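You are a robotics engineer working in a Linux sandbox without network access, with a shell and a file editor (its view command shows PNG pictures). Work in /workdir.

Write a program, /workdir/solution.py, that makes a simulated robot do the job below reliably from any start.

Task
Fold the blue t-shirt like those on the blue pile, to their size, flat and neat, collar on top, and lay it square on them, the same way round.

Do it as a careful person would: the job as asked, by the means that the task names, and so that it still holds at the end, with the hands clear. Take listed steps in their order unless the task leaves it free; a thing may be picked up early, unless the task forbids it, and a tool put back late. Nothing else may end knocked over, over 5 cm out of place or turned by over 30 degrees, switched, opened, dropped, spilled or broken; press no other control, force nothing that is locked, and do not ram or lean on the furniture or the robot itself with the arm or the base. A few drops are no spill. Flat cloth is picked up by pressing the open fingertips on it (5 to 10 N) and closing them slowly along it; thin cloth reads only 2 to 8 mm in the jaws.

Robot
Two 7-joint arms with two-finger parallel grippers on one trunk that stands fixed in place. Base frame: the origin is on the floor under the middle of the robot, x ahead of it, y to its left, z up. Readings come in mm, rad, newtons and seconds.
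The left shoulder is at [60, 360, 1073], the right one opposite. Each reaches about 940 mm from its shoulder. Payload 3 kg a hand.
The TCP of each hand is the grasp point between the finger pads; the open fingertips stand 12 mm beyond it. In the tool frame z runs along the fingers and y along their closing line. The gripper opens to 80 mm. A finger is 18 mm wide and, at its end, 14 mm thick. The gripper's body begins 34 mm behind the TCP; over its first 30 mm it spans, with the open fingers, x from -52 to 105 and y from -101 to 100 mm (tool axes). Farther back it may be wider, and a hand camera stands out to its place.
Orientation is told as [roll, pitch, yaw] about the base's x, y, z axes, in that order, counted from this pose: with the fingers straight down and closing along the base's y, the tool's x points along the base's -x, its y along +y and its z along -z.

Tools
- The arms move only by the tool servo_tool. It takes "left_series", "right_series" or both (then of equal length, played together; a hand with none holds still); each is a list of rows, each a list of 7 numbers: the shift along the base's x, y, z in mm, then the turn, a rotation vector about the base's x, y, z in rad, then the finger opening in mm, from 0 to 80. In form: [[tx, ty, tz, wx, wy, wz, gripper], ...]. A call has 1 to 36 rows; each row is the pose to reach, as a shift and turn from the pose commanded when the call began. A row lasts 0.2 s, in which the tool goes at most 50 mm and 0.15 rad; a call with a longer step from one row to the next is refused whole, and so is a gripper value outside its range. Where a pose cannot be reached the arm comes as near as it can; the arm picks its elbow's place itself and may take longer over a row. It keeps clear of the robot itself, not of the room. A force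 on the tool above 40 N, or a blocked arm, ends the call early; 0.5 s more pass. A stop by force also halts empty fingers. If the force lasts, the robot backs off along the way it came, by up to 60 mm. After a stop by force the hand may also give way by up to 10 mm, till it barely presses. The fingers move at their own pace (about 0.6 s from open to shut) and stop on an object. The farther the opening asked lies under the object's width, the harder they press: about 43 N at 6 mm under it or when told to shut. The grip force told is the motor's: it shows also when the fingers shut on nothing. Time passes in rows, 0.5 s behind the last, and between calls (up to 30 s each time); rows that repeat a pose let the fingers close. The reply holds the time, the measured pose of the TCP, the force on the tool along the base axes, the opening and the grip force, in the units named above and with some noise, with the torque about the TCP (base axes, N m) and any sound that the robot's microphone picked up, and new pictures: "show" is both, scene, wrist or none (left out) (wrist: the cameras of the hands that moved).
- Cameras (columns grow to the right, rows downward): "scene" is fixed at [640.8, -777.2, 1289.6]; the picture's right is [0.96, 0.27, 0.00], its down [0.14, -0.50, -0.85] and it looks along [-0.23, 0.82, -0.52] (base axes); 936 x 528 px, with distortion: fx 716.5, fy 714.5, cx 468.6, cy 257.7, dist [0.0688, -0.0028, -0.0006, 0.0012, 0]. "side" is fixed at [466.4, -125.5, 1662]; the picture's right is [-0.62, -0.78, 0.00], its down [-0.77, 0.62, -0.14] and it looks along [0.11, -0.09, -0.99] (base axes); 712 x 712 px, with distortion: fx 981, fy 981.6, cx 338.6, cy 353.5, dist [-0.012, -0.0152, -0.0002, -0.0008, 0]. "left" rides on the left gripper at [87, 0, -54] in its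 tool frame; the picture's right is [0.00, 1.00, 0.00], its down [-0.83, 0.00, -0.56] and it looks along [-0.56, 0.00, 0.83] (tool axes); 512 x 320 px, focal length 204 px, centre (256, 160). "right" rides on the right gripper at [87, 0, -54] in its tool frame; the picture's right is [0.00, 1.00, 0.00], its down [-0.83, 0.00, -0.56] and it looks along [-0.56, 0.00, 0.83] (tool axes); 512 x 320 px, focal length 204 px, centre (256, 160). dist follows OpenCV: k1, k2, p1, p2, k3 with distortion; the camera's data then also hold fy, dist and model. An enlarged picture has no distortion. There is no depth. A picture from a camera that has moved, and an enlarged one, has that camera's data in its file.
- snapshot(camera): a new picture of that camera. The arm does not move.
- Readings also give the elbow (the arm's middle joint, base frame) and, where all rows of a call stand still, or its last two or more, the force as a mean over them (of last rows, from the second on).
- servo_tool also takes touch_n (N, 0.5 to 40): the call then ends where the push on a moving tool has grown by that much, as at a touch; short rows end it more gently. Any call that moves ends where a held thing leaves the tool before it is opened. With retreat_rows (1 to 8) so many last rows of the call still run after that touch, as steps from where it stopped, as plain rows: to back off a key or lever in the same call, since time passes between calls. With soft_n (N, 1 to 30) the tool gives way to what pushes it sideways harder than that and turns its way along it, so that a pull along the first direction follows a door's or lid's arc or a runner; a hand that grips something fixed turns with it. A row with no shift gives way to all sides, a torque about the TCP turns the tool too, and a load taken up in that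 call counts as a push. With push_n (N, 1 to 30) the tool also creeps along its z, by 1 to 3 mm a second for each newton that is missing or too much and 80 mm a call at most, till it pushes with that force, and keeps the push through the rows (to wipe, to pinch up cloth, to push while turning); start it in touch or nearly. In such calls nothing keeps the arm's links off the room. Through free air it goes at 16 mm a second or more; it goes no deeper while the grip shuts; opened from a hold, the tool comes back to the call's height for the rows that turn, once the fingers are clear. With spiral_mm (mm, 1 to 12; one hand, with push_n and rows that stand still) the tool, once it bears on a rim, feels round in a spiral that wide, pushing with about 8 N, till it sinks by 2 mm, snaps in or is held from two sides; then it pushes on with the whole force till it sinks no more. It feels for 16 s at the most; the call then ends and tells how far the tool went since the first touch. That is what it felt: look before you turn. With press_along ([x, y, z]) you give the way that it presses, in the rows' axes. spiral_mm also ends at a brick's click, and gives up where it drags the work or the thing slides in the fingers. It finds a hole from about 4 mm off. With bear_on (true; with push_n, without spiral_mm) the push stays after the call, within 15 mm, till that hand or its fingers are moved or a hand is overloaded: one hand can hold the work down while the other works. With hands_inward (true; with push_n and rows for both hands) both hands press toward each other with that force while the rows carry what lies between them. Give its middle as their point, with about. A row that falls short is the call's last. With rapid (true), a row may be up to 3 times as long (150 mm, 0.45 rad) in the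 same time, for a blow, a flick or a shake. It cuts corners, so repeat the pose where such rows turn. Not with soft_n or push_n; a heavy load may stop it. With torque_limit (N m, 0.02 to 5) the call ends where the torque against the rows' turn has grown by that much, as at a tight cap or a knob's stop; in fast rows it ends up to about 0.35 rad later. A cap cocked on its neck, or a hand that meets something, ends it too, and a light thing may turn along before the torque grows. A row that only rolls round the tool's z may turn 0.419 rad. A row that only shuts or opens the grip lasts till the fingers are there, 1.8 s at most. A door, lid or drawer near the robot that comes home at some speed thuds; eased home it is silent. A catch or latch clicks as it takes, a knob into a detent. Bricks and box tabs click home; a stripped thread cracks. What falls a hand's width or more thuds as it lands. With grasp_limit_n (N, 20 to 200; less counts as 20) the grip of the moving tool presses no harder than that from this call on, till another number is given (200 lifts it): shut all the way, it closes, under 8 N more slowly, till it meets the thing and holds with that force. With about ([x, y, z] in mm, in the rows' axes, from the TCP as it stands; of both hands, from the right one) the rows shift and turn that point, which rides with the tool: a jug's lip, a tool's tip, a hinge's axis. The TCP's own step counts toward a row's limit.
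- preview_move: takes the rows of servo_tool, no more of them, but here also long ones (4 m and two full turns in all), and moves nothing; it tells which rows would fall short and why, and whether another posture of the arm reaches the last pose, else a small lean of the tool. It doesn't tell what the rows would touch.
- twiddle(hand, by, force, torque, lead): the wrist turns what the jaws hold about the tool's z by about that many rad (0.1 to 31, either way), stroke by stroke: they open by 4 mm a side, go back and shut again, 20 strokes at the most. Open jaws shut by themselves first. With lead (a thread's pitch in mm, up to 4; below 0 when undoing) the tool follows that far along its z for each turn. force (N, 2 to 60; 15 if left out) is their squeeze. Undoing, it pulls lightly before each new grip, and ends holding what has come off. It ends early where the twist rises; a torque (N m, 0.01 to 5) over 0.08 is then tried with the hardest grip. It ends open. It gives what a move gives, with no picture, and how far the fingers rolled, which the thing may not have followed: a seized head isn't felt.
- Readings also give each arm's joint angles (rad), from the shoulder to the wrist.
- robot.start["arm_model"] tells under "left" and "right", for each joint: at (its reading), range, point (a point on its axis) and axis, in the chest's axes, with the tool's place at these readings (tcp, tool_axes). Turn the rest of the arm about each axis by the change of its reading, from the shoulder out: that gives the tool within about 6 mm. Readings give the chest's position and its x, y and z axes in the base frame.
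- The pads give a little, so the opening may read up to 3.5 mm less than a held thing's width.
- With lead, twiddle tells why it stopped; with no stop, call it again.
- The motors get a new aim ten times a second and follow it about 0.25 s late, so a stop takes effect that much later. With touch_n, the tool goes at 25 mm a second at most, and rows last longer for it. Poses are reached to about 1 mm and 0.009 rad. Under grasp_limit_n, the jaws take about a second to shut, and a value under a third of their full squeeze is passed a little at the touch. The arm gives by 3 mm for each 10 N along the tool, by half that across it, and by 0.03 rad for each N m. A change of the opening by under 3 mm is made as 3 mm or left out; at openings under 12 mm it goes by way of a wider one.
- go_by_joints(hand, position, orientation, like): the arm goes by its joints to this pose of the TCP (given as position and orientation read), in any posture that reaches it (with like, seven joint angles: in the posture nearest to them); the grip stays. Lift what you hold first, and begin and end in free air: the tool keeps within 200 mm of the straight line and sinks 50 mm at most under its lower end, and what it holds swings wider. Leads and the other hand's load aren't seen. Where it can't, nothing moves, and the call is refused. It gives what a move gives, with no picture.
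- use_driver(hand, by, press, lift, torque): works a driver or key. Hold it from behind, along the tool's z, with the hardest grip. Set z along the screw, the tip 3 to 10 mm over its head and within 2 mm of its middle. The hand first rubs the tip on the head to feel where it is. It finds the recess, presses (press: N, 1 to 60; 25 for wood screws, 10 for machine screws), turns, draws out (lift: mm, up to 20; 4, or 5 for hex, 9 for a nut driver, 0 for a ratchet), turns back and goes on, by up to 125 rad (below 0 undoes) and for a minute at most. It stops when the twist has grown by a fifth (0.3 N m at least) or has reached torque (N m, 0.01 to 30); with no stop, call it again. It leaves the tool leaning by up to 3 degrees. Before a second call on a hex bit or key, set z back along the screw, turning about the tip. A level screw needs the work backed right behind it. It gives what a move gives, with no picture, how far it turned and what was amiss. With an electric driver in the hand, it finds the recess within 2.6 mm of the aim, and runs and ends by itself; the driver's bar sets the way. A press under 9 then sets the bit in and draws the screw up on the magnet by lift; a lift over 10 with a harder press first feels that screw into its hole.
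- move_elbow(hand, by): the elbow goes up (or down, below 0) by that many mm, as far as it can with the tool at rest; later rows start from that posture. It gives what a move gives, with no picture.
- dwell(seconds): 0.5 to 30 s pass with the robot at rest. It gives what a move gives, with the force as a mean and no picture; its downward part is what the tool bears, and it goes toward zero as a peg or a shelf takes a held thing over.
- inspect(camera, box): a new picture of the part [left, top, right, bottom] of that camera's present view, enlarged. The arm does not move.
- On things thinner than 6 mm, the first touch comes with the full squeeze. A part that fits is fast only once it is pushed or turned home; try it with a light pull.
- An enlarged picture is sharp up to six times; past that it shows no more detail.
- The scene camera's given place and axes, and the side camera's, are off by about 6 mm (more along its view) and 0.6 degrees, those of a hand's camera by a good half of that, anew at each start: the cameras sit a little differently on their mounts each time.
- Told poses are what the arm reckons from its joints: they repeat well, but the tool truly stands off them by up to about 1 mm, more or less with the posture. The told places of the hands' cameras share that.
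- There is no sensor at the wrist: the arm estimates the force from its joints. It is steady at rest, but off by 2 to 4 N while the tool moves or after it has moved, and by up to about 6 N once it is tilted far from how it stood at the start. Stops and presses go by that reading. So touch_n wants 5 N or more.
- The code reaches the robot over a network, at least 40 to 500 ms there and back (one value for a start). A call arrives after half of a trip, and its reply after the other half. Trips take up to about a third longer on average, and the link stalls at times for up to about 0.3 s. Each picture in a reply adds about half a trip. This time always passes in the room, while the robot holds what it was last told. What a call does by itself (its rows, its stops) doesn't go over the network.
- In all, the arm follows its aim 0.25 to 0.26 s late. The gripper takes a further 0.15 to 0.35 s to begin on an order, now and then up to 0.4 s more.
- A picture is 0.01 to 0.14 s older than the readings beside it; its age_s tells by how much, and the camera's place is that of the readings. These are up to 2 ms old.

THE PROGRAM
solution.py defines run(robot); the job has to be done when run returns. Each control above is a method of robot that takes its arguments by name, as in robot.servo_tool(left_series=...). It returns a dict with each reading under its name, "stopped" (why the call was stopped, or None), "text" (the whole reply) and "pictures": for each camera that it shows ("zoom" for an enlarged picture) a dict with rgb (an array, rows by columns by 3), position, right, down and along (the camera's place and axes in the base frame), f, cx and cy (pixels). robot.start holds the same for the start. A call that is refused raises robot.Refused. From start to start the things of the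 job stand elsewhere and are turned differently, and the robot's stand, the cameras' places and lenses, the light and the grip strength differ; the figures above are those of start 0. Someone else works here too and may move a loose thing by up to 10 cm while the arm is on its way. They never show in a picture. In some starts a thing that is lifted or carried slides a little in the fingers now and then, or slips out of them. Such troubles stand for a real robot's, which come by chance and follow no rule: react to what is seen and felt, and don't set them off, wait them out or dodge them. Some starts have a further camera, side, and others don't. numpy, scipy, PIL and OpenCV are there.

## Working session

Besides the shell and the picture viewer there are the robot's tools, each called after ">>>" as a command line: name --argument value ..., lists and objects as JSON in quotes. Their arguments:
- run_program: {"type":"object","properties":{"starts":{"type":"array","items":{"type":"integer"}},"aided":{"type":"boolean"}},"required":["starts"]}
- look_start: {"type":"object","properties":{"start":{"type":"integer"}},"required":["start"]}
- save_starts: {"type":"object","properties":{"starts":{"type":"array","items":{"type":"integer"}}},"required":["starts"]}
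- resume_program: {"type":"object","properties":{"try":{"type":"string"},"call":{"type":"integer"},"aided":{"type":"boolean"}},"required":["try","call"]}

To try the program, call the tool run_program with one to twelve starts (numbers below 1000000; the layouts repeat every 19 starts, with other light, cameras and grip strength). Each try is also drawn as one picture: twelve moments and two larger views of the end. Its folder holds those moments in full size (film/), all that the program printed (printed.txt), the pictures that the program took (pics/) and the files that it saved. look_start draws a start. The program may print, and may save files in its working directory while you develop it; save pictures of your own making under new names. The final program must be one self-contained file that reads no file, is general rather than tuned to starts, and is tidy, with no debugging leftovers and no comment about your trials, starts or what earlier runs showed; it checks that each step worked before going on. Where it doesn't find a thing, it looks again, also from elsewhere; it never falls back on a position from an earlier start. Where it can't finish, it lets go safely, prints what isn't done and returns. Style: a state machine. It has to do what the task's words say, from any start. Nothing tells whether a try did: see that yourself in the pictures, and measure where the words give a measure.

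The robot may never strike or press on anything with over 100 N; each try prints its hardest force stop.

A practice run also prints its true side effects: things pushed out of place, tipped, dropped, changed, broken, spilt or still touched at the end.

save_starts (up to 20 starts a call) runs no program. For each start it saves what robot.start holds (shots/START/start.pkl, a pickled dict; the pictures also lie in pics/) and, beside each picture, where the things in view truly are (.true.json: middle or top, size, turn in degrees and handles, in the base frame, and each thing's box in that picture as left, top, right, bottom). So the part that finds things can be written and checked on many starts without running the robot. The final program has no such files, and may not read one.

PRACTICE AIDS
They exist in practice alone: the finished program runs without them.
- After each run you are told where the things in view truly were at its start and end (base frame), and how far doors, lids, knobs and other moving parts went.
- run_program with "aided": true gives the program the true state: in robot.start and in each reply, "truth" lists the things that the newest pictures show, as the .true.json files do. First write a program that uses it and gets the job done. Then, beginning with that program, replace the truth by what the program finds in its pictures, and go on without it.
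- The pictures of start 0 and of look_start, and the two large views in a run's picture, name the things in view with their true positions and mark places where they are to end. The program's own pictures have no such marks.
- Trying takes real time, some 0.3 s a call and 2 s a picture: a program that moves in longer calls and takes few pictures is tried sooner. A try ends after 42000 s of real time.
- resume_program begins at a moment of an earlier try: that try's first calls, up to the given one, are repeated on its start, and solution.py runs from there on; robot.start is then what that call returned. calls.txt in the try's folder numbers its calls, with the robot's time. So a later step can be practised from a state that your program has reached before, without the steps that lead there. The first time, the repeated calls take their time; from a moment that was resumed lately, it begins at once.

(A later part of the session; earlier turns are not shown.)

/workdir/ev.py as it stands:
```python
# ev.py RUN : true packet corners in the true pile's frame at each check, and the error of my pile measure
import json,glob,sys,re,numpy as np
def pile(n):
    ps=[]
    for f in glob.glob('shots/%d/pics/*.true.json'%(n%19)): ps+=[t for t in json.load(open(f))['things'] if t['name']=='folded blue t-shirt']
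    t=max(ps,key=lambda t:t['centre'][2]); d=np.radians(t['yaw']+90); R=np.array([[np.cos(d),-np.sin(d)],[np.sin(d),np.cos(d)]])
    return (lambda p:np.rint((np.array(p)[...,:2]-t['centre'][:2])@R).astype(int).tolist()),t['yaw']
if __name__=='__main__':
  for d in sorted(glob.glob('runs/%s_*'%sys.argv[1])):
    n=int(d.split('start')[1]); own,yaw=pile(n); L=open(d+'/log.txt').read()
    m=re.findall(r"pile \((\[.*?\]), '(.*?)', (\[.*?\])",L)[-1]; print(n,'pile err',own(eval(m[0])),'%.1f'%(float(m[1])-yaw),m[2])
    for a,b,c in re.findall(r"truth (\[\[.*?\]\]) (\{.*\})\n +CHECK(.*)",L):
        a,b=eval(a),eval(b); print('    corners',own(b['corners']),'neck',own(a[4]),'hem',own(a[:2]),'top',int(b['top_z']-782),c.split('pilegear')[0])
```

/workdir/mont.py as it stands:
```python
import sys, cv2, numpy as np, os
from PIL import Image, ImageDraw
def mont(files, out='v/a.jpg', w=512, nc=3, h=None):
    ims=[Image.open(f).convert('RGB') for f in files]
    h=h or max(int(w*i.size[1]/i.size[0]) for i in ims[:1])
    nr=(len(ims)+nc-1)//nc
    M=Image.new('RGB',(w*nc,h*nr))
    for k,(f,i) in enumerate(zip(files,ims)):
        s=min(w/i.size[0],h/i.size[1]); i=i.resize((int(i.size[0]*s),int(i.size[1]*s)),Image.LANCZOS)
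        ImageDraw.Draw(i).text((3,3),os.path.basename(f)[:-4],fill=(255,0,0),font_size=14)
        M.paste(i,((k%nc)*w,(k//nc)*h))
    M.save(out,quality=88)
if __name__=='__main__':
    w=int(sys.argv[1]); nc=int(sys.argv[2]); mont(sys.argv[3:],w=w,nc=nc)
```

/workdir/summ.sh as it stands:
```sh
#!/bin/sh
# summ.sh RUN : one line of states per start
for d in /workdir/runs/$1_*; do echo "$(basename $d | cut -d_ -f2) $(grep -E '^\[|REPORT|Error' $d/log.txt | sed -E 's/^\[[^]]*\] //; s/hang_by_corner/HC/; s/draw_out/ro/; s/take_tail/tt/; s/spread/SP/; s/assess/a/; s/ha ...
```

>>> run_program --starts '[134,137,141,144,146,148,151,152,161,164,168,169]' --aided true

```text
start 134: the program ran to its end; ended at 620 s after 205 calls; force stops 0; side effects: none; picture: runs/036_start134/film.png
truly, at the start (base frame, mm): blue t-shirt middle [570.0, -127.0, 762.0], its own corners (two of the hem, then the upper outer ends) [[517.0, -144.0, 743.0], [575.0, -122.0, 742.0], [595.0, -193.0, 741.0], [542.0, -7.0, 741.0]], the middle of its top edge [621.0, -98.0, 742.0], 22% lying open; folded blue t-shirt middle [610.0, 154.0, 771.0], turned -74.0 degrees; folded blue t-shirt middle [620.0, 165.0, 750.0], turned -76.0 degrees; wing strut middle [690.0, 325.0, 792.0], turned -90.0 degrees; wing strut middle [690.0, 363.0, 792.0], turned -90.0 degrees; yellow cloth middle [606.0, -517.0, 761.0], its own corners [[540.0, -456.0, 741.0], [494.0, -518.0, 761.0], [712.0, -594.0, 743.0], [651.0, -405.0, 743.0]], 24% lying open; blue pilot middle [578.0, 322.0, 758.0], turned -90.0 degrees; wooden propeller middle [644.0, 382.0, 768.0], turned -90.0 degrees; wing strut middle [690.0, 401.0, 792.0], turned -90.0 degrees; brass sleeve middle [578.0, 382.0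, 762.0], turned -90.0 degrees; strut block middle [668.0, 382.0, 755.0], turned -90.0 degrees; red pilot middle [438.0, 322.0, 758.0], turned -90.0 degrees; wing strut middle [690.0, 439.0, 792.0], turned -90.0 degrees
truly, at the end (base frame, mm): blue t-shirt middle [594.0, 153.0, 795.0], its own corners (two of the hem, then the upper outer ends) [[655.0, 183.0, 790.0], [668.0, 128.0, 797.0], [637.0, 108.0, 791.0], [612.0, 181.0, 790.0]], the middle of its top edge [702.0, 183.0, 783.0], 28% lying open; biplane fuselage middle [568.0, 627.0, 812.0], turned -90.0 degrees; black engine middle [403.0, 532.0, 757.0], turned -96.0 degrees; yellow cloth middle [606.0, -517.0, 761.0], its own corners [[540.0, -456.0, 741.0], [494.0, -518.0, 761.0], [712.0, -594.0, 743.0], [651.0, -405.0, 743.0]], 24% lying open

start 137: the program ran to its end; ended at 444 s after 152 calls; force stops 0; side effects: none; picture: runs/036_start137/film.png
truly, at the start (base frame, mm): blue t-shirt middle [628.0, -113.0, 762.0], its own corners (two of the hem, then the upper outer ends) [[592.0, -155.0, 743.0], [629.0, -106.0, 742.0], [684.0, -155.0, 741.0], [540.0, -27.0, 741.0]], the middle of its top edge [655.0, -62.0, 742.0], 22% lying open; folded blue t-shirt middle [589.0, 157.0, 771.0], turned -79.0 degrees; yellow cloth middle [655.0, -467.0, 761.0], its own corners [[590.0, -406.0, 741.0], [544.0, -468.0, 761.0], [762.0, -544.0, 743.0], [701.0, -356.0, 743.0]], 24% lying open; folded blue t-shirt middle [600.0, 169.0, 750.0], turned -81.0 degrees; blue pilot middle [628.0, 372.0, 758.0], turned -90.0 degrees; red pilot middle [488.0, 372.0, 758.0], turned -90.0 degrees; wing strut middle [740.0, 375.0, 792.0], turned -90.0 degrees; wing strut middle [740.0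, 413.0, 792.0], turned -90.0 degrees; wing thumb nut middle [558.0, 422.0, 746.0], turned -90.0 degrees
truly, at the end (base frame, mm): blue t-shirt middle [571.0, 153.0, 794.0], its own corners (two of the hem, then the upper outer ends) [[651.0, 183.0, 797.0], [639.0, 144.0, 790.0], [610.0, 161.0, 787.0], [583.0, 217.0, 791.0]], the middle of its top edge [676.0, 187.0, 783.0], 28% lying open; black engine middle [453.0, 582.0, 757.0], turned -96.0 degrees; red tail fin middle [478.0, 462.0, 768.0], turned -82.0 degrees; biplane fuselage middle [618.0, 677.0, 812.0], turned -90.0 degrees

start 141: the program ran to its end; ended at 725 s after 237 calls; force stops 0; side effects: none; picture: runs/036_start141/film.png
truly, at the start (base frame, mm): blue t-shirt middle [568.0, -90.0, 762.0], its own corners (two of the hem, then the upper outer ends) [[525.0, -125.0, 743.0], [571.0, -83.0, 742.0], [615.0, -141.0, 741.0], [497.0, 11.0, 742.0]], the middle of its top edge [604.0, -44.0, 742.0], 22% lying open; folded blue t-shirt middle [525.0, 197.0, 771.0], turned -86.0 degrees; yellow cloth middle [605.0, -417.0, 761.0], its own corners [[540.0, -356.0, 741.0], [494.0, -418.0, 761.0], [712.0, -494.0, 743.0], [651.0, -306.0, 743.0]], 24% lying open; folded blue t-shirt middle [537.0, 204.0, 750.0], turned -89.0 degrees; wing strut middle [690.0, 425.0, 792.0], turned -90.0 degrees; blue pilot middle [578.0, 422.0, 758.0], turned -90.0 degrees; wing strut middle [690.0, 463.0, 792.0], turned -90.0 degrees; wooden propeller middle [644.0, 482.0, 768.0], turned -90.0 degrees; wing strut middle [690.0, 501.0, 792.0], turned -90.0 degrees; brass sleeve middle [578.0, 482.0, 762.0], turned -90.0 degrees; strut block middle [668.0, 482.0, 755.0], turned -90.0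 degrees; red pilot middle [438.0, 422.0, 758.0], turned -90.0 degrees; wing thumb nut middle [508.0, 472.0, 746.0], turned -90.0 degrees
truly, at the end (base frame, mm): blue t-shirt middle [514.0, 199.0, 795.0], its own corners (two of the hem, then the upper outer ends) [[583.0, 208.0, 793.0], [570.0, 175.0, 787.0], [563.0, 230.0, 790.0], [523.0, 194.0, 799.0]], the middle of its top edge [625.0, 234.0, 782.0], 28% lying open; black engine middle [403.0, 632.0, 757.0], turned -96.0 degrees; red tail fin middle [428.0, 512.0, 768.0], turned -82.0 degrees; wing thumb nut middle [508.0, 532.0, 746.0], turned -90.0 degrees; brass sleeve middle [578.0, 532.0, 762.0], turned -90.0 degrees; biplane fuselage middle [568.0, 727.0, 812.0], turned -90.0 degrees; brass sleeve middle [578.0, 482.0, 762.0], turned -90.0 degrees; wing thumb nut middle [508.0, 472.0, 746.0], turned -90.0 degrees; red pilot middle [438.0, 422.0, 758.0], turned -90.0 degrees

start 144: the program ran to its end; ended at 679 s after 246 calls; force stops 0; side effects: none; picture: runs/036_start144/film.png
truly, at the start (base frame, mm): blue t-shirt middle [623.0, -250.0, 762.0], its own corners (two of the hem, then the upper outer ends) [[573.0, -274.0, 743.0], [627.0, -244.0, 742.0], [657.0, -312.0, 741.0], [578.0, -136.0, 742.0]], the middle of its top edge [668.0, -214.0, 742.0], 22% lying open; yellow cloth middle [706.0, -567.0, 761.0], its own corners [[640.0, -506.0, 741.0], [594.0, -568.0, 761.0], [812.0, -644.0, 743.0], [751.0, -455.0, 743.0]], 24% lying open; folded blue t-shirt middle [634.0, 96.0, 771.0], turned -94.0 degrees; folded blue t-shirt middle [644.0, 95.0, 750.0], turned -97.0 degrees; red pilot middle [538.0, 272.0, 758.0], turned -90.0 degrees
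truly, at the end (base frame, mm): blue t-shirt middle [626.0, 101.0, 796.0], its own corners (two of the hem, then the upper outer ends) [[729.0, 121.0, 790.0], [702.0, 66.0, 797.0], [671.0, 101.0, 788.0], [622.0, 171.0, 792.0]], the middle of its top edge [730.0, 111.0, 791.0], 28% lying open; black engine middle [503.0, 482.0, 757.0], turned -96.0 degrees

start 146: the program ran to its end; ended at 1280 s after 446 calls; force stops 0; side effects: none; picture: runs/036_start146/film.png
truly, at the start (base frame, mm): blue t-shirt middle [658.0, -213.0, 762.0], its own corners (two of the hem, then the upper outer ends) [[605.0, -231.0, 743.0], [662.0, -208.0, 742.0], [685.0, -278.0, 741.0], [625.0, -94.0, 742.0]], the middle of its top edge [707.0, -182.0, 742.0], 22% lying open; folded blue t-shirt middle [533.0, 159.0, 771.0], turned -83.0 degrees; folded blue t-shirt middle [545.0, 168.0, 750.0], turned -86.0 degrees; red pilot middle [488.0, 322.0, 758.0], turned -90.0 degrees; yellow cloth middle [656.0, -517.0, 761.0], its own corners [[590.0, -456.0, 741.0], [544.0, -518.0, 761.0], [762.0, -594.0, 743.0], [701.0, -405.0, 743.0]], 24% lying open; blue pilot middle [628.0, 322.0, 758.0], turned -90.0 degrees; wing thumb nut middle [558.0, 372.0, 746.0], turned -90.0 degrees; wing strut middle [740.0, 325.0, 792.0], turned -90.0 degrees; brass sleeve middle [628.0, 382.0, 762.0], turned -90.0 degrees; red tail fin middle [478.0, 412.0, 768.0], turned -82.0 degrees
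truly, at the end (base frame, mm): blue t-shirt middle [502.0, -91.0, 779.0], its own corners (two of the hem, then the upper outer ends) [[539.0, -97.0, 747.0], [590.0, -118.0, 741.0], [550.0, -61.0, 789.0], [501.0, -76.0, 796.0]], the middle of its top edge [571.0, -68.0, 760.0], 15% lying open; black engine middle [453.0, 532.0, 757.0], turned -96.0 degrees; biplane fuselage middle [618.0, 627.0, 812.0], turned -90.0 degrees

start 148: the program ran to its end; ended at 742 s after 580 calls; force stops 0; side effects: none; picture: runs/036_start148/film.png
truly, at the start (base frame, mm): blue t-shirt middle [469.0, 26.0, 762.0], its own corners (two of the hem, then the upper outer ends) [[429.0, -12.0, 743.0], [471.0, 33.0, 742.0], [520.0, -22.0, 741.0], [390.0, 121.0, 741.0]], the middle of its top edge [501.0, 74.0, 742.0], 22% lying open; folded blue t-shirt middle [473.0, 300.0, 771.0], turned -90.0 degrees; folded blue t-shirt middle [483.0, 303.0, 750.0], turned -92.0 degrees; yellow cloth middle [505.0, -317.0, 761.0], its own corners [[440.0, -256.0, 741.0], [394.0, -318.0, 761.0], [612.0, -394.0, 743.0], [551.0, -205.0, 743.0]], 24% lying open; wing strut middle [590.0, 525.0, 792.0], turned -90.0 degrees; blue pilot middle [478.0, 522.0, 758.0], turned -90.0 degrees; wing strut middle [590.0, 563.0, 792.0], turned -90.0 degrees; wooden propeller middle [544.0, 582.0, 768.0], turned -90.0 degrees
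truly, at the end (base frame, mm): blue t-shirt middle [416.0, -40.0, 750.0], its own corners (two of the hem, then the upper outer ends) [[292.0, 75.0, 748.0], [565.0, 136.0, 759.0], [585.0, -166.0, 748.0], [275.0, -79.0, 741.0]], the middle of its top edge [407.0, -93.0, 742.0], 64% lying open; folded blue t-shirt middle [473.0, 300.0, 771.0], turned -90.0 degrees; folded blue t-shirt middle [483.0, 303.0, 750.0], turned -92.0 degrees

start 151: the program ran to its end; ended at 706 s after 252 calls; force stops 0; side effects: none; picture: runs/036_start151/film.png
truly, at the start (base frame, mm): blue t-shirt middle [452.0, 21.0, 762.0], its own corners (two of the hem, then the upper outer ends) [[401.0, -1.0, 743.0], [457.0, 27.0, 742.0], [483.0, -42.0, 741.0], [412.0, 137.0, 741.0]], the middle of its top edge [499.0, 54.0, 742.0], 22% lying open; folded blue t-shirt middle [480.0, 290.0, 771.0], turned -95.0 degrees; yellow cloth middle [556.0, -367.0, 761.0], its own corners [[490.0, -306.0, 741.0], [444.0, -368.0, 761.0], [662.0, -444.0, 743.0], [601.0, -255.0, 743.0]], 24% lying open; folded blue t-shirt middle [490.0, 288.0, 750.0], turned -98.0 degrees; wing strut middle [640.0, 475.0, 792.0], turned -90.0 degrees; wing strut middle [640.0, 513.0, 792.0], turned -90.0 degrees; blue pilot middle [528.0, 472.0, 758.0], turned -90.0 degrees; wooden propeller middle [594.0, 532.0, 768.0], turned -90.0 degrees; wing strut middle [640.0, 551.0, 792.0], turned -90.0 degrees; strut block middle [618.0, 532.0, 755.0], turned -90.0 degrees
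truly, at the end (base frame, mm): blue t-shirt middle [471.0, 288.0, 794.0], its own corners (two of the hem, then the upper outer ends) [[573.0, 298.0, 788.0], [555.0, 245.0, 793.0], [513.0, 332.0, 791.0], [482.0, 311.0, 792.0]], the middle of its top edge [574.0, 263.0, 787.0], 26% lying open; brass sleeve middle [528.0, 582.0, 762.0], turned -90.0 degrees; brass sleeve middle [528.0, 532.0, 762.0], turned -90.0 degrees; wing thumb nut middle [458.0, 582.0, 746.0], turned -90.0 degrees; red tail fin middle [378.0, 562.0, 768.0], turned -82.0 degrees; wing strut middle [640.0, 589.0, 792.0], turned -90.0 degrees; wooden propeller middle [594.0, 532.0, 768.0], turned -90.0 degrees; wing thumb nut middle [458.0, 522.0, 746.0], turned -90.0 degrees; wing strut middle [640.0, 551.0, 792.0], turned -90.0 degrees; black engine middle [353.0, 682.0, 757.0], turned -96.0 degrees; red pilot middle [388.0, 472.0, 758.0], turned -90.0 degrees; wing strut middle [640.0, 513.0, 792.0], turned -90.0 degrees; blue pilot middle [528.0, 472.0, 758.0], turned -90.0 degrees; biplane fuselage middle [518.0, 777.0, 812.0], turned -90.0 degrees; wing strut middle [640.0, 475.0, 792.0], turned -90.0 degrees

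start 152: the program ran to its end; ended at 1267 s after 366 calls; force stops 1, the hardest at 40 N; side effects: none; picture: runs/036_start152/film.png
truly, at the start (base frame, mm): blue t-shirt middle [602.0, -240.0, 762.0], its own corners (two of the hem, then the upper outer ends) [[551.0, -262.0, 743.0], [607.0, -235.0, 742.0], [634.0, -303.0, 741.0], [561.0, -124.0, 742.0]], the middle of its top edge [649.0, -206.0, 742.0], 22% lying open; red pilot middle [538.0, 272.0, 758.0], turned -90.0 degrees; folded blue t-shirt middle [732.0, 40.0, 771.0], turned -88.0 degrees; yellow cloth middle [705.0, -567.0, 761.0], its own corners [[640.0, -506.0, 741.0], [594.0, -568.0, 761.0], [812.0, -644.0, 743.0], [751.0, -456.0, 743.0]], 24% lying open; folded blue t-shirt middle [742.0, 45.0, 750.0], turned -91.0 degrees; blue pilot middle [678.0, 272.0, 758.0], turned -90.0 degrees; wing thumb nut middle [608.0, 322.0, 746.0], turned -90.0 degrees; red tail fin middle [528.0, 362.0, 768.0], turned -82.0 degrees; brass sleeve middle [678.0, 332.0, 762.0], turned -90.0 degrees; wing strut middle [790.0, 275.0, 792.0], turned -90.0 degrees; wing thumb nut middle [608.0, 382.0, 746.0], turned -90.0 degrees
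truly, at the end (base frame, mm): blue t-shirt middle [663.0, -267.0, 751.0], its own corners (two of the hem, then the upper outer ends) [[848.0, -159.0, 744.0], [860.0, -234.0, 759.0], [539.0, -341.0, 752.0], [602.0, -233.0, 757.0]], the middle of its top edge [473.0, -295.0, 742.0], 47% lying open; black engine middle [503.0, 482.0, 757.0], turned -96.0 degrees

start 161: the program ran to its end; ended at 537 s after 188 calls; force stops 0; side effects: none; picture: runs/036_start161/film.png
truly, at the start (base frame, mm): blue t-shirt middle [538.0, 11.0, 762.0], its own corners (two of the hem, then the upper outer ends) [[488.0, -14.0, 743.0], [542.0, 17.0, 742.0], [573.0, -50.0, 741.0], [490.0, 125.0, 742.0]], the middle of its top edge [583.0, 48.0, 742.0], 22% lying open; folded blue t-shirt middle [628.0, 299.0, 771.0], turned -63.0 degrees; folded blue t-shirt middle [635.0, 304.0, 750.0], turned -66.0 degrees; wing strut middle [690.0, 525.0, 792.0], turned -90.0 degrees; yellow cloth middle [605.0, -317.0, 761.0], its own corners [[540.0, -256.0, 741.0], [494.0, -318.0, 761.0], [712.0, -394.0, 743.0], [651.0, -205.0, 743.0]], 24% lying open; blue pilot middle [578.0, 522.0, 758.0], turned -90.0 degrees; wing strut middle [690.0, 563.0, 792.0], turned -90.0 degrees; wooden propeller middle [644.0, 582.0, 768.0], turned -90.0 degrees; brass sleeve middle [578.0, 582.0, 762.0], turned -90.0 degrees; wing strut middle [690.0, 601.0, 792.0], turned -90.0 degrees; strut block middle [668.0, 582.0, 755.0], turned -90.0 degrees; wing thumb nut middle [508.0, 572.0, 746.0], turned -90.0 degrees; wing strut middle [690.0, 639.0, 792.0], turned -90.0 degrees; brass sleeve middle [578.0, 632.0, 762.0], turned -90.0 degrees; wing thumb nut middle [508.0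, 632.0, 746.0], turned -90.0 degrees
truly, at the end (base frame, mm): blue t-shirt middle [625.0, 298.0, 796.0], its own corners (two of the hem, then the upper outer ends) [[716.0, 393.0, 785.0], [704.0, 297.0, 811.0], [659.0, 222.0, 792.0], [623.0, 338.0, 793.0]], the middle of its top edge [713.0, 345.0, 793.0], 27% lying open; red tail fin middle [428.0, 612.0, 768.0], turned -82.0 degrees; red pilot middle [438.0, 522.0, 758.0], turned -90.0 degrees; wing thumb nut middle [508.0, 572.0, 746.0], turned -90.0 degrees; wing thumb nut middle [508.0, 632.0, 746.0], turned -90.0 degrees; brass sleeve middle [578.0, 582.0, 762.0], turned -90.0 degrees; brass sleeve middle [578.0, 632.0, 762.0], turned -90.0 degrees; black engine middle [403.0, 732.0, 757.0], turned -96.0 degrees; blue pilot middle [578.0, 522.0, 758.0], turned -90.0 degrees; wooden propeller middle [644.0, 582.0, 768.0], turned -90.0 degrees

start 164: the program ran to its end; ended at 1186 s after 378 calls; force stops 0; side effects: none; picture: runs/036_start164/film.png
truly, at the start (base frame, mm): blue t-shirt middle [718.0, -219.0, 762.0], its own corners (two of the hem, then the upper outer ends) [[664.0, -232.0, 743.0], [723.0, -214.0, 742.0], [738.0, -286.0, 741.0], [696.0, -98.0, 742.0]], the middle of its top edge [769.0, -193.0, 742.0], 22% lying open; folded blue t-shirt middle [743.0, 155.0, 771.0], turned -65.0 degrees; red pilot middle [588.0, 322.0, 758.0], turned -90.0 degrees; folded blue t-shirt middle [750.0, 161.0, 750.0], turned -68.0 degrees; blue pilot middle [728.0, 322.0, 758.0], turned -90.0 degrees; wing thumb nut middle [658.0, 372.0, 746.0], turned -90.0 degrees; red tail fin middle [578.0, 412.0, 768.0], turned -82.0 degrees
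truly, at the end (base frame, mm): blue t-shirt middle [545.0, -185.0, 751.0], its own corners (two of the hem, then the upper outer ends) [[538.0, -378.0, 766.0], [609.0, -225.0, 742.0], [537.0, 44.0, 748.0], [714.0, -188.0, 747.0]], the middle of its top edge [531.0, -27.0, 742.0], 41% lying open; black engine middle [553.0, 532.0, 757.0], turned -96.0 degrees

start 168: the program ran to its end; ended at 1267 s after 386 calls; force stops 2, the hardest at 45 N; side effects: none; picture: runs/036_start168/film.png
truly, at the start (base frame, mm): blue t-shirt middle [583.0, -279.0, 762.0], its own corners (two of the hem, then the upper outer ends) [[536.0, -308.0, 743.0], [586.0, -272.0, 742.0], [624.0, -336.0, 741.0], [525.0, -170.0, 742.0]], the middle of its top edge [624.0, -238.0, 742.0], 22% lying open; folded blue t-shirt middle [534.0, -9.0, 771.0], turned -112.0 degrees; folded blue t-shirt middle [544.0, -5.0, 750.0], turned -115.0 degrees; yellow cloth middle [606.0, -667.0, 761.0], its own corners [[540.0, -606.0, 741.0], [494.0, -668.0, 761.0], [712.0, -744.0, 743.0], [651.0, -555.0, 743.0]], 24% lying open; red pilot middle [438.0, 172.0, 758.0], turned -90.0 degrees; blue pilot middle [578.0, 172.0, 758.0], turned -90.0 degrees; wing strut middle [690.0, 175.0, 792.0], turned -90.0 degrees; wing thumb nut middle [508.0, 222.0, 746.0], turned -90.0 degrees; brass sleeve middle [578.0, 232.0, 762.0], turned -90.0 degrees; wing strut middle [690.0, 213.0, 792.0], turned -90.0 degrees; wooden propeller middle [644.0, 232.0, 768.0], turned -90.0 degrees; red tail fin middle [428.0, 262.0, 768.0], turned -82.0 degrees
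truly, at the end (base frame, mm): blue t-shirt middle [511.0, -340.0, 749.0], its own corners (two of the hem, then the upper outer ends) [[637.0, -310.0, 743.0], [676.0, -453.0, 742.0], [487.0, -513.0, 759.0], [438.0, -175.0, 741.0]], the middle of its top edge [336.0, -329.0, 742.0], 65% lying open; biplane fuselage middle [568.0, 477.0, 812.0], turned -90.0 degrees; yellow cloth middle [606.0, -667.0, 761.0], its own corners [[540.0, -606.0, 741.0], [494.0, -668.0, 761.0], [712.0, -744.0, 743.0], [651.0, -555.0, 743.0]], 24% lying open

start 169: the program ran to its end; ended at 1940 s after 935 calls; force stops 0; side effects: none; picture: runs/036_start169/film.png
truly, at the start (base frame, mm): blue t-shirt middle [636.0, -92.0, 762.0], its own corners (two of the hem, then the upper outer ends) [[583.0, -108.0, 743.0], [641.0, -87.0, 742.0], [660.0, -158.0, 741.0], [609.0, 28.0, 741.0]], the middle of its top edge [687.0, -64.0, 742.0], 22% lying open; folded blue t-shirt middle [743.0, 128.0, 771.0], turned -81.0 degrees; folded blue t-shirt middle [754.0, 139.0, 750.0], turned -84.0 degrees; blue pilot middle [678.0, 372.0, 758.0], turned -90.0 degrees; wing strut middle [790.0, 375.0, 792.0], turned -90.0 degrees; red pilot middle [538.0, 372.0, 758.0], turned -90.0 degrees; wing strut middle [790.0, 413.0, 792.0], turned -90.0 degrees; brass sleeve middle [678.0, 432.0, 762.0], turned -90.0 degrees; wooden propeller middle [744.0, 432.0, 768.0], turned -90.0 degrees; wing thumb nut middle [608.0, 422.0, 746.0], turned -90.0 degrees; wing strut middle [790.0, 451.0, 792.0], turned -90.0 degrees; strut block middle [768.0, 432.0, 755.0], turned -90.0 degrees; brass sleeve middle [678.0, 482.0, 762.0], turned -90.0 degrees; red tail fin middle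 [528.0, 462.0, 768.0], turned -82.0 degrees; wing thumb nut middle [608.0, 482.0, 746.0], turned -90.0 degrees; wing strut middle [790.0, 489.0, 792.0], turned -90.0 degrees
truly, at the end (base frame, mm): blue t-shirt middle [636.0, -92.0, 762.0], its own corners (two of the hem, then the upper outer ends) [[583.0, -108.0, 743.0], [641.0, -87.0, 742.0], [660.0, -158.0, 741.0], [609.0, 28.0, 741.0]], the middle of its top edge [687.0, -64.0, 742.0], 22% lying open; black engine middle [503.0, 582.0, 757.0], turned -96.0 degrees; red tail fin middle [528.0, 462.0, 768.0], turned -82.0 degrees
```

```bash
cd /workdir && ./summ.sh 036 5 | cut -c1-520 && python3 ev.py 036
```

```text
start134   a HC ro tt SP a HEM SIDE a HEM LA a SP a HEM a HEM a HEM a HEM LA a FS FS FS FH TP PUT check REPORT Done: the shirt lies folded on the pile.  [3861/610 #199]
start137   a HC ro tt ro tt SP a SP a HEM LA a FS FS FS FH TP PUT check REPORT Done: the shirt lies folded on the pile.  [3312/434 #146]
start141   a HC ro tt ro tt SP recover a HC ro tt ro tt SP a HEM SIDE a HEM LA a SP a HEM LA a FS FS FS FH FH TP PUT check REPORT Done: the shirt lies folded on the pile.  [4834/712 #230]
   !! #50 stopped in row 3 (right hand): the held thing left the tool; the commanded pose is now the measured one
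   !! #145 stopped in row 8 (right hand): the held thing left the tool; the commanded pose is now the measured one
start144   a HC ro tt SP a HC ro tt ro tt ro tt SP a HC ro tt ro tt ro tt SP a HC ro tt SP a HEM LA a FS FS FS FH TP PUT check REPORT Done: the shirt lies folded on the pile.  [5644/669 #240]
   !! #81 left hand out of reach, approached as far as the arm can: row 5 (row 5: the arm would meet the other arm; short by 6.0 mm and 0.017 rad)
start146   a HC ro tt ro tt SP recover a HC ro tt ro tt SP a SP a HEM recover a HC ro tt ro tt SP a SP a HEM SIDE a HEM LA a FS FS FS FH TP ANEW a HC ro tt ro tt ro tt SP a HEM SIDE a HEM LA a SP a HEM LA a FS FS FS FH TP PUT check clear_pile recover  [8454/1265 #442]
   !! #50 stopped in row 4 (left hand): the held thing left the tool; the commanded pose is now the measured one
   !! #110 stopped in row 4 (left hand): the held thing left the tool; the commanded pose is now the measured one
start148   a HC ro tt SP recover a HC ro tt SP a SP a HEM SIDE a HEM a HEM a HEM a HEM a HEM a HEM a HEM a HEM a HEM a HEM a HEM a HEM a HEM a HEM a HEM a HEM a HEM a HEM a HEM a HEM a HEM a HEM a HEM a HEM a HEM a HEM a HEM a HEM a HEM a HEM a HEM a HEM a HEM a HEM a HEM a HEM a HEM a HEM a HEM a HEM a HEM a HEM a HEM a HEM a HEM a HEM a HEM a HEM a HEM a HEM a HEM a HEM a HEM a HEM a REPORT Not done: the shirt could not be SP, folded and laid on the pile.  [2556/738 #577]
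   !! #38 stopped in row 3 (left hand): the held thing left the tool; the commanded pose is now the measured one
   !! #98 left hand out of reach, approached as far as the arm can: row 16 (row 16: the arm would meet the other arm; short by 26.0 mm and 0.087 rad)
   !! #99 left hand out of reach, approached as far as the arm can: row 1 (row 1: the arm would meet the other arm; short by 23.0 mm and 0.087 rad)
   !! #100 left hand out of reach, approached as far as the arm can: row 3 (row 3: the arm would meet the other arm; short by 24.0 mm and 0.07 rad)
   !! #101 left hand out of reach, approached as far as the arm can: row 1 (row 1: the arm would meet the other arm; short by 30.0 mm and 0.122 rad)
start151   a HC ro tt SP a SP a SP a HEM LA a FS FS FS FH ANEW a SP a HEM LA a SP a HEM LA a FS FS FS FH TP PUT check REPORT Done: the shirt lies folded on the pile.  [4814/693 #244]
start152   a HC ro tt ro tt SP a SP recover a HC ro tt ro tt SP a HC ro tt SP a SP a HEM LA a FS FS FS FH TP PUT check clear_pile recover a HC ro tt ro tt SP a SP a HC ro tt ro tt SP a HEM LA a FS FS  [8250/1206 #349]
   !! #65 stopped in row 3 (right hand): the held thing left the tool; the commanded pose is now the measured one
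   !! #275 stopped in row 6 (right hand): the force on the tool passed its limit at 40 N (the readings are from after the stop); the commanded pose is now the measured on
start161   a HC ro tt ro tt SP a SP a HC ro tt SP a SP a HEM LA a FS FS FS FH TP PUT check REPORT Done: the shirt lies folded on the pile.  [3978/526 #182]
start164   a HC ro recover a HC ro tt SP a SP a SP a SP a HEM SIDE a HEM LA recover a HC ro tt ro tt SP a SP a HC ro tt ro tt SP a SP a SP a HEM LA a FS FS FS FH TP PUT check clear_pile recover a HC ro tt ro tt SP tt SP  [8272/1149 #369]
   !! #28 stopped in row 4 (right hand): the held thing left the tool; the commanded pose is now the measured one
   !! #124 left hand out of reach, approached as far as the arm can: row 13 (row 13: joint 3, 7 at its end (1 is at the shoulder); short by 5.0 mm and 0.052 rad)
start168   a HC ro tt SP a SP a HC ro tt SP a HC ro tt SP a SP a HEM recover a HC ro tt ro tt SP a SP a SP a HEM LA a FS FS FS FH TP PUT check clear_pile recover a HC ro tt ro tt SP a SP a HC ro tt SP a SP a HEM  [8305/1224 #375]
   !! #110 stopped in row 5 (right hand): the force on the tool passed its limit at 40 N (the readings are from after the stop); the commanded pose is now the measured on
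   !! #111 stopped in row 3 (right hand): the force on the tool passed its limit at 45 N (the readings are from after the stop); the commanded pose is now the measured on
   !! #125 stopped in row 4 (right hand): the held thing left the tool; the commanded pose is now the measured one
start169   a  a  a  a  a  a  a  a  a  a  a  a  a  a  a  a  a  a  a  a  a  a  a  a  a  a  a  a  a  a  a  a  a  a  a  a  a  a  a  a  a  a  a  a  a  a  a  a  a  a  a  a  a  a  a  a  a  a  a  a  a  a REPORT Not done: the shirt could not be SP, folded and laid on the pile.  [1547/1934 #934]
134 pile err [0, -1] -0.1 [179, 218]
    corners [[-114, 88], [-112, -89], [93, -84], [92, 99]] neck [96, 3] hem [[51, 15], [49, -41]] top 35  along [-9, -1] across [8, 3]
137 pile err [1, -1] 0.2 [181, 220]
    corners [[-113, 88], [-119, -91], [87, -92], [84, 101]] neck [91, 13] hem [[66, 14], [47, -22]] top 33  along [-14, -5] across [10, 10]
141 pile err [0, 1] -0.4 [180, 216]
    corners [[-105, 90], [-111, -87], [97, -87], [95, 96]] neck [102, 29] hem [[59, 6], [43, -26]] top 36  along [-8, 3] across [9, 7]
144 pile err [-7, 0] -0.2 [177, 217]
    corners [[-106, -86], [87, -97], [85, 104], [-100, 93]] neck [95, 22] hem [[93, 32], [70, -25]] top 38  along [-2, -3] across [15, 13]
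146 pile err [-2, -5] -0.6 [179, 217]
    corners [[-103, 90], [-91, -91], [97, -85], [89, 99]] neck [84, 32] hem [[63, 55], [73, -24]] top 44  along [0, -4] across [16, 9]
148 pile err [2, 3] -0.6 [178, 215]
151 pile err [1, -8] -0.4 [178, 214]
    corners [[-106, -86], [87, -102], [101, 68], [-101, 87]] neck [96, -19] hem [[92, 16], [79, -38]] top 35  along [-6, 3] across [0, 16]
152 pile err [1, 3] 0.4 [182, 224]
    corners [[-98, 95], [-95, -87], [100, -103], [69, 121]] neck [93, 5] hem [[95, 75], [106, -56]] top 37  along [4, 2] across [26, 17]
161 pile err [-1, 2] -0.3 [178, 216]
    corners [[-94, 89], [-103, -80], [86, -84], [115, 91]] neck [97, 2] hem [[121, 44], [67, -36]] top 37  along [0, 7] across [6, 6]
164 pile err [-1, -4] -0.5 [181, 222]
    corners [[-99, 104], [-119, -89], [66, -105], [100, 84]] neck [88, -13] hem [[47, -5], [53, -48]] top 36  along [-12, -4] across [10, 22]
168 pile err [1, -4] -0.2 [182, 221]
    corners [[-109, -84], [80, -101], [107, 61], [-96, 79]] neck [99, -19] hem [[87, 8], [67, -86]] top 43  along [-2, 6] across [-3, 18]
169 pile err [2, -1] -0.6 [180, 221]
```

```bash
cd /workdir && head -12 runs/036_start169/log.txt | cut -c1-200; python3 mont.py 900 2 runs/036_start169/top_02_start.jpg runs/036_start169/top_03_start.jpg; cp v/a.jpg v/b.jpg; python3 endv.py 036 134 137 141 144 146 151 152 161 164 168; for d in runs/036_*; do echo "== $d"; grep -E "oblong|SIDES|COLLAR|CHECK|REPORT|begin_anew" $d/log.txt | cut -c1-200; done
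```

```text
[0/0 #0] survey
[26/24 #7] find_pile
   pile ([745, 126], '-81.5', [181, 219], '0.92') top 780 table 740 edge 429
   pile ([747, 126], '-81.1', [180, 221], '0.92') top 778 table 740 edge 429
[47/48 #18] assess
   look 3 area 30 gear None ([[583, -108, 743], [641, -87, 742], [660, -158, 741], [609, 28, 741], [687, -64, 742]], 0.22, 805.0)
[54/53 #22] find_pile
   pile ([745, 126], '-81.7', [181, 219], '0.92') top 780 table 740 edge 429
   pile ([746, 126], '-81.6', [180, 222], '0.92') top 778 table 740 edge 429
[71/78 #33] assess
   look 6 area 30 gear None ([[583, -108, 743], [641, -87, 742], [660, -158, 741], [609, 28, 741], [687, -64, 742]], 0.22, 805.0)
[79/84 #37] find_pile
== runs/036_start134
   oblong L 441 W 180 out 5 fill 0.95 [390, -203] 0.05 84/-86 85/-89 85/-88 89/-90 91/-94 91/-91 88/-89 gear None
   SIDES [71, 111]
   oblong L 235 W 181 out 4 fill 0.93 [561, -199] -0.14 94/-92 91/-92 90/-90 88/-88 84/-89 81/-83 82/-82 gear [99, 18]
   COLLAR skew -0.05 [8, -6]
   SIDES [80, 78]
   COLLAR skew -0.03 [2, -2]
REPORT Done: the shirt lies folded on the pile.
   CHECK along [-9, -1] across [8, 3]
== runs/036_start137
   oblong L 436 W 185 out 7 fill 0.94 [396, -177] 0.02 99/-84 92/-93 86/-93 87/-94 88/-94 92/-89 94/-80 gear None
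   SIDES [83, 102]
   oblong L 231 W 190 out 2 fill 0.92 [572, -174] 0.00 95/-94 97/-95 97/-95 92/-95 88/-94 85/-94 87/-91 gear [95, 19]
   COLLAR skew -0.06 [10, -8]
   SIDES [93, 94]
   COLLAR skew 0.04 [-1, 13]
REPORT Done: the shirt lies folded on the pile.
   CHECK along [-14, -5] across [10, 10]
== runs/036_start141
   oblong L 432 W 173 out 5 fill 0.95 [379, -149] 0.01 87/-85 90/-86 86/-89 85/-87 86/-85 87/-84 82/-79 gear None
   oblong L 429 W 179 out 4 fill 0.95 [378, -149] -0.00 92/-87 92/-91 89/-90 89/-89 89/-86 88/-83 81/-77 gear None
   SIDES [89, 84]
   oblong L 229 W 183 out 3 fill 0.93 [577, -132] -0.05 93/-92 91/-92 92/-92 91/-91 89/-87 88/-81 87/-76 gear [92, 16]
   COLLAR skew 0.01 [8, -1]
   SIDES [93, 92]
   COLLAR skew 0.04 [5, 7]
REPORT Done: the shirt lies folded on the pile.
   CHECK along [-8, 3] across [9, 7]
== runs/036_start144
   oblong L 429 W 188 out 3 fill 0.94 [460, -262] 0.12 96/-91 92/-96 90/-96 94/-93 95/-90 94/-86 86/-82 gear None
   SIDES [85, 85]
   oblong L 210 W 186 out 3 fill 0.90 [568, -240] 0.08 95/-94 96/-93 91/-92 87/-91 86/-89 89/-90 91/-93 gear [79, 25]
   COLLAR skew -0.01 [13, 6]
   SIDES [100, 96]
   COLLAR skew 0.07 [-1, 19]
REPORT Done: the shirt lies folded on the pile.
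   CHECK along [-2, -3] across [15, 13]
== runs/036_start146
   oblong L 432 W 172 out 5 fill 0.95 [416, -144] -0.10 83/-85 86/-81 85/-83 88/-85 87/-87 84/-91 79/-83 gear None
   SIDES [81, 94]
   oblong L 194 W 184 out 4 fill 0.91 [571, -174] -0.11 93/-95 93/-92 90/-90 89/-86 86/-82 86/-81 85/-82 gear [73, 17]
[5160/745 #252] begin_anew
   oblong L 428 W 173 out 4 fill 0.95 [405, -186] -0.04 83/-77 89/-83 86/-87 86/-87 87/-88 87/-83 85/-78 gear None
   SIDES [54, 116]
   oblong L 212 W 184 out 5 fill 0.89 [548, -211] -0.28 92/-95 93/-93 93/-91 90/-89 87/-86 83/-84 75/-81 gear [80, 18]
   COLLAR skew 0.03 [14, 4]
   SIDES [100, 103]
   COLLAR skew 0.15 [-1, 32]
   CHECK along [0, -4] across [16, 9]
== runs/036_start148
REPORT Not done: the shirt could not be spread, folded and laid on the pile.
== runs/036_start151
   oblong L 449 W 155 out 3 fill 0.95 [381, -48] -0.02 78/-77 76/-76 77/-81 78/-80 78/-77 76/-74 71/-71 gear None
[2488/347 #119] begin_anew
   oblong L 435 W 167 out 3 fill 0.95 [373, -61] 0.03 82/-79 83/-82 81/-82 85/-85 85/-83 85/-85 80/-79 gear None
   SIDES [77, 93]
   oblong L 227 W 171 out 6 fill 0.91 [636, -59] -0.06 86/-88 89/-86 86/-85 84/-84 80/-80 79/-80 73/-83 gear [90, 16]
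   COLLAR skew -0.03 [7, -6]
   SIDES [92, 82]
   COLLAR skew -0.08 [3, -16]
REPORT Done: the shirt lies folded on the pile.
   CHECK along [-6, 3] across [0, 16]
== runs/036_start152
   oblong L 445 W 176 out 3 fill 0.91 [462, -244] -0.02 89/-91 87/-88 87/-89 89/-85 81/-83 87/-83 29/-79 gear None
   SIDES [82, 89]
   oblong L 222 W 178 out 9 fill 0.88 [592, -232] -0.18 97/-91 91/-91 88/-88 85/-87 84/-84 87/-83 89/-82 gear [87, 9]
   COLLAR skew -0.04 [12, -15]
   SIDES [98, 118]
   CHECK along [4, 2] across [26, 17]
== runs/036_start161
   oblong L 435 W 172 out 6 fill 0.93 [380, -33] 0.04 78/-72 79/-81 79/-85 84/-85 87/-92 88/-88 86/-84 gear None
   SIDES [89, 82]
   oblong L 217 W 180 out 3 fill 0.88 [653, -12] 0.00 90/-91 92/-93 92/-91 90/-90 85/-87 78/-87 79/-71 gear [78, 25]
   COLLAR skew 0.03 [7, 13]
   SIDES [102, 92]
   COLLAR skew -0.07 [-1, -6]
REPORT Done: the shirt lies folded on the pile.
   CHECK along [0, 7] across [6, 6]
== runs/036_start164
   oblong L 427 W 188 out 2 fill 0.95 [509, -146] 0.02 94/-90 92/-96 94/-94 96/-93 95/-90 92/-86 85/-78 gear None
   SIDES [98, 86]
   oblong L 225 W 191 out 8 fill 0.93 [637, -143] 0.03 101/-96 97/-96 93/-95 91/-94 89/-92 88/-86 90/-84 gear [94, 23]
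   COLLAR skew 0.00 [16, 5]
   SIDES [106, 84]
   CHECK along [-12, -4] across [10, 22]
== runs/036_start168
   oblong L 441 W 170 out 7 fill 0.93 [382, -333] 0.05 75/-73 75/-78 80/-81 85/-87 85/-85 88/-84 85/-87 gear None
   SIDES [63, 121]
   oblong L 227 W 179 out 8 fill 0.91 [496, -354] -0.02 90/-88 93/-89 92/-90 90/-89 87/-98 83/-91 63/-84 gear [89, 15]
   COLLAR skew -0.12 [6, -22]
   SIDES [97, 84]
   COLLAR skew -0.16 [-1, -29]
   CHECK along [-2, 6] across [-3, 18]
== runs/036_start169
REPORT Not done: the shirt could not be spread, folded and laid on the pile.
```

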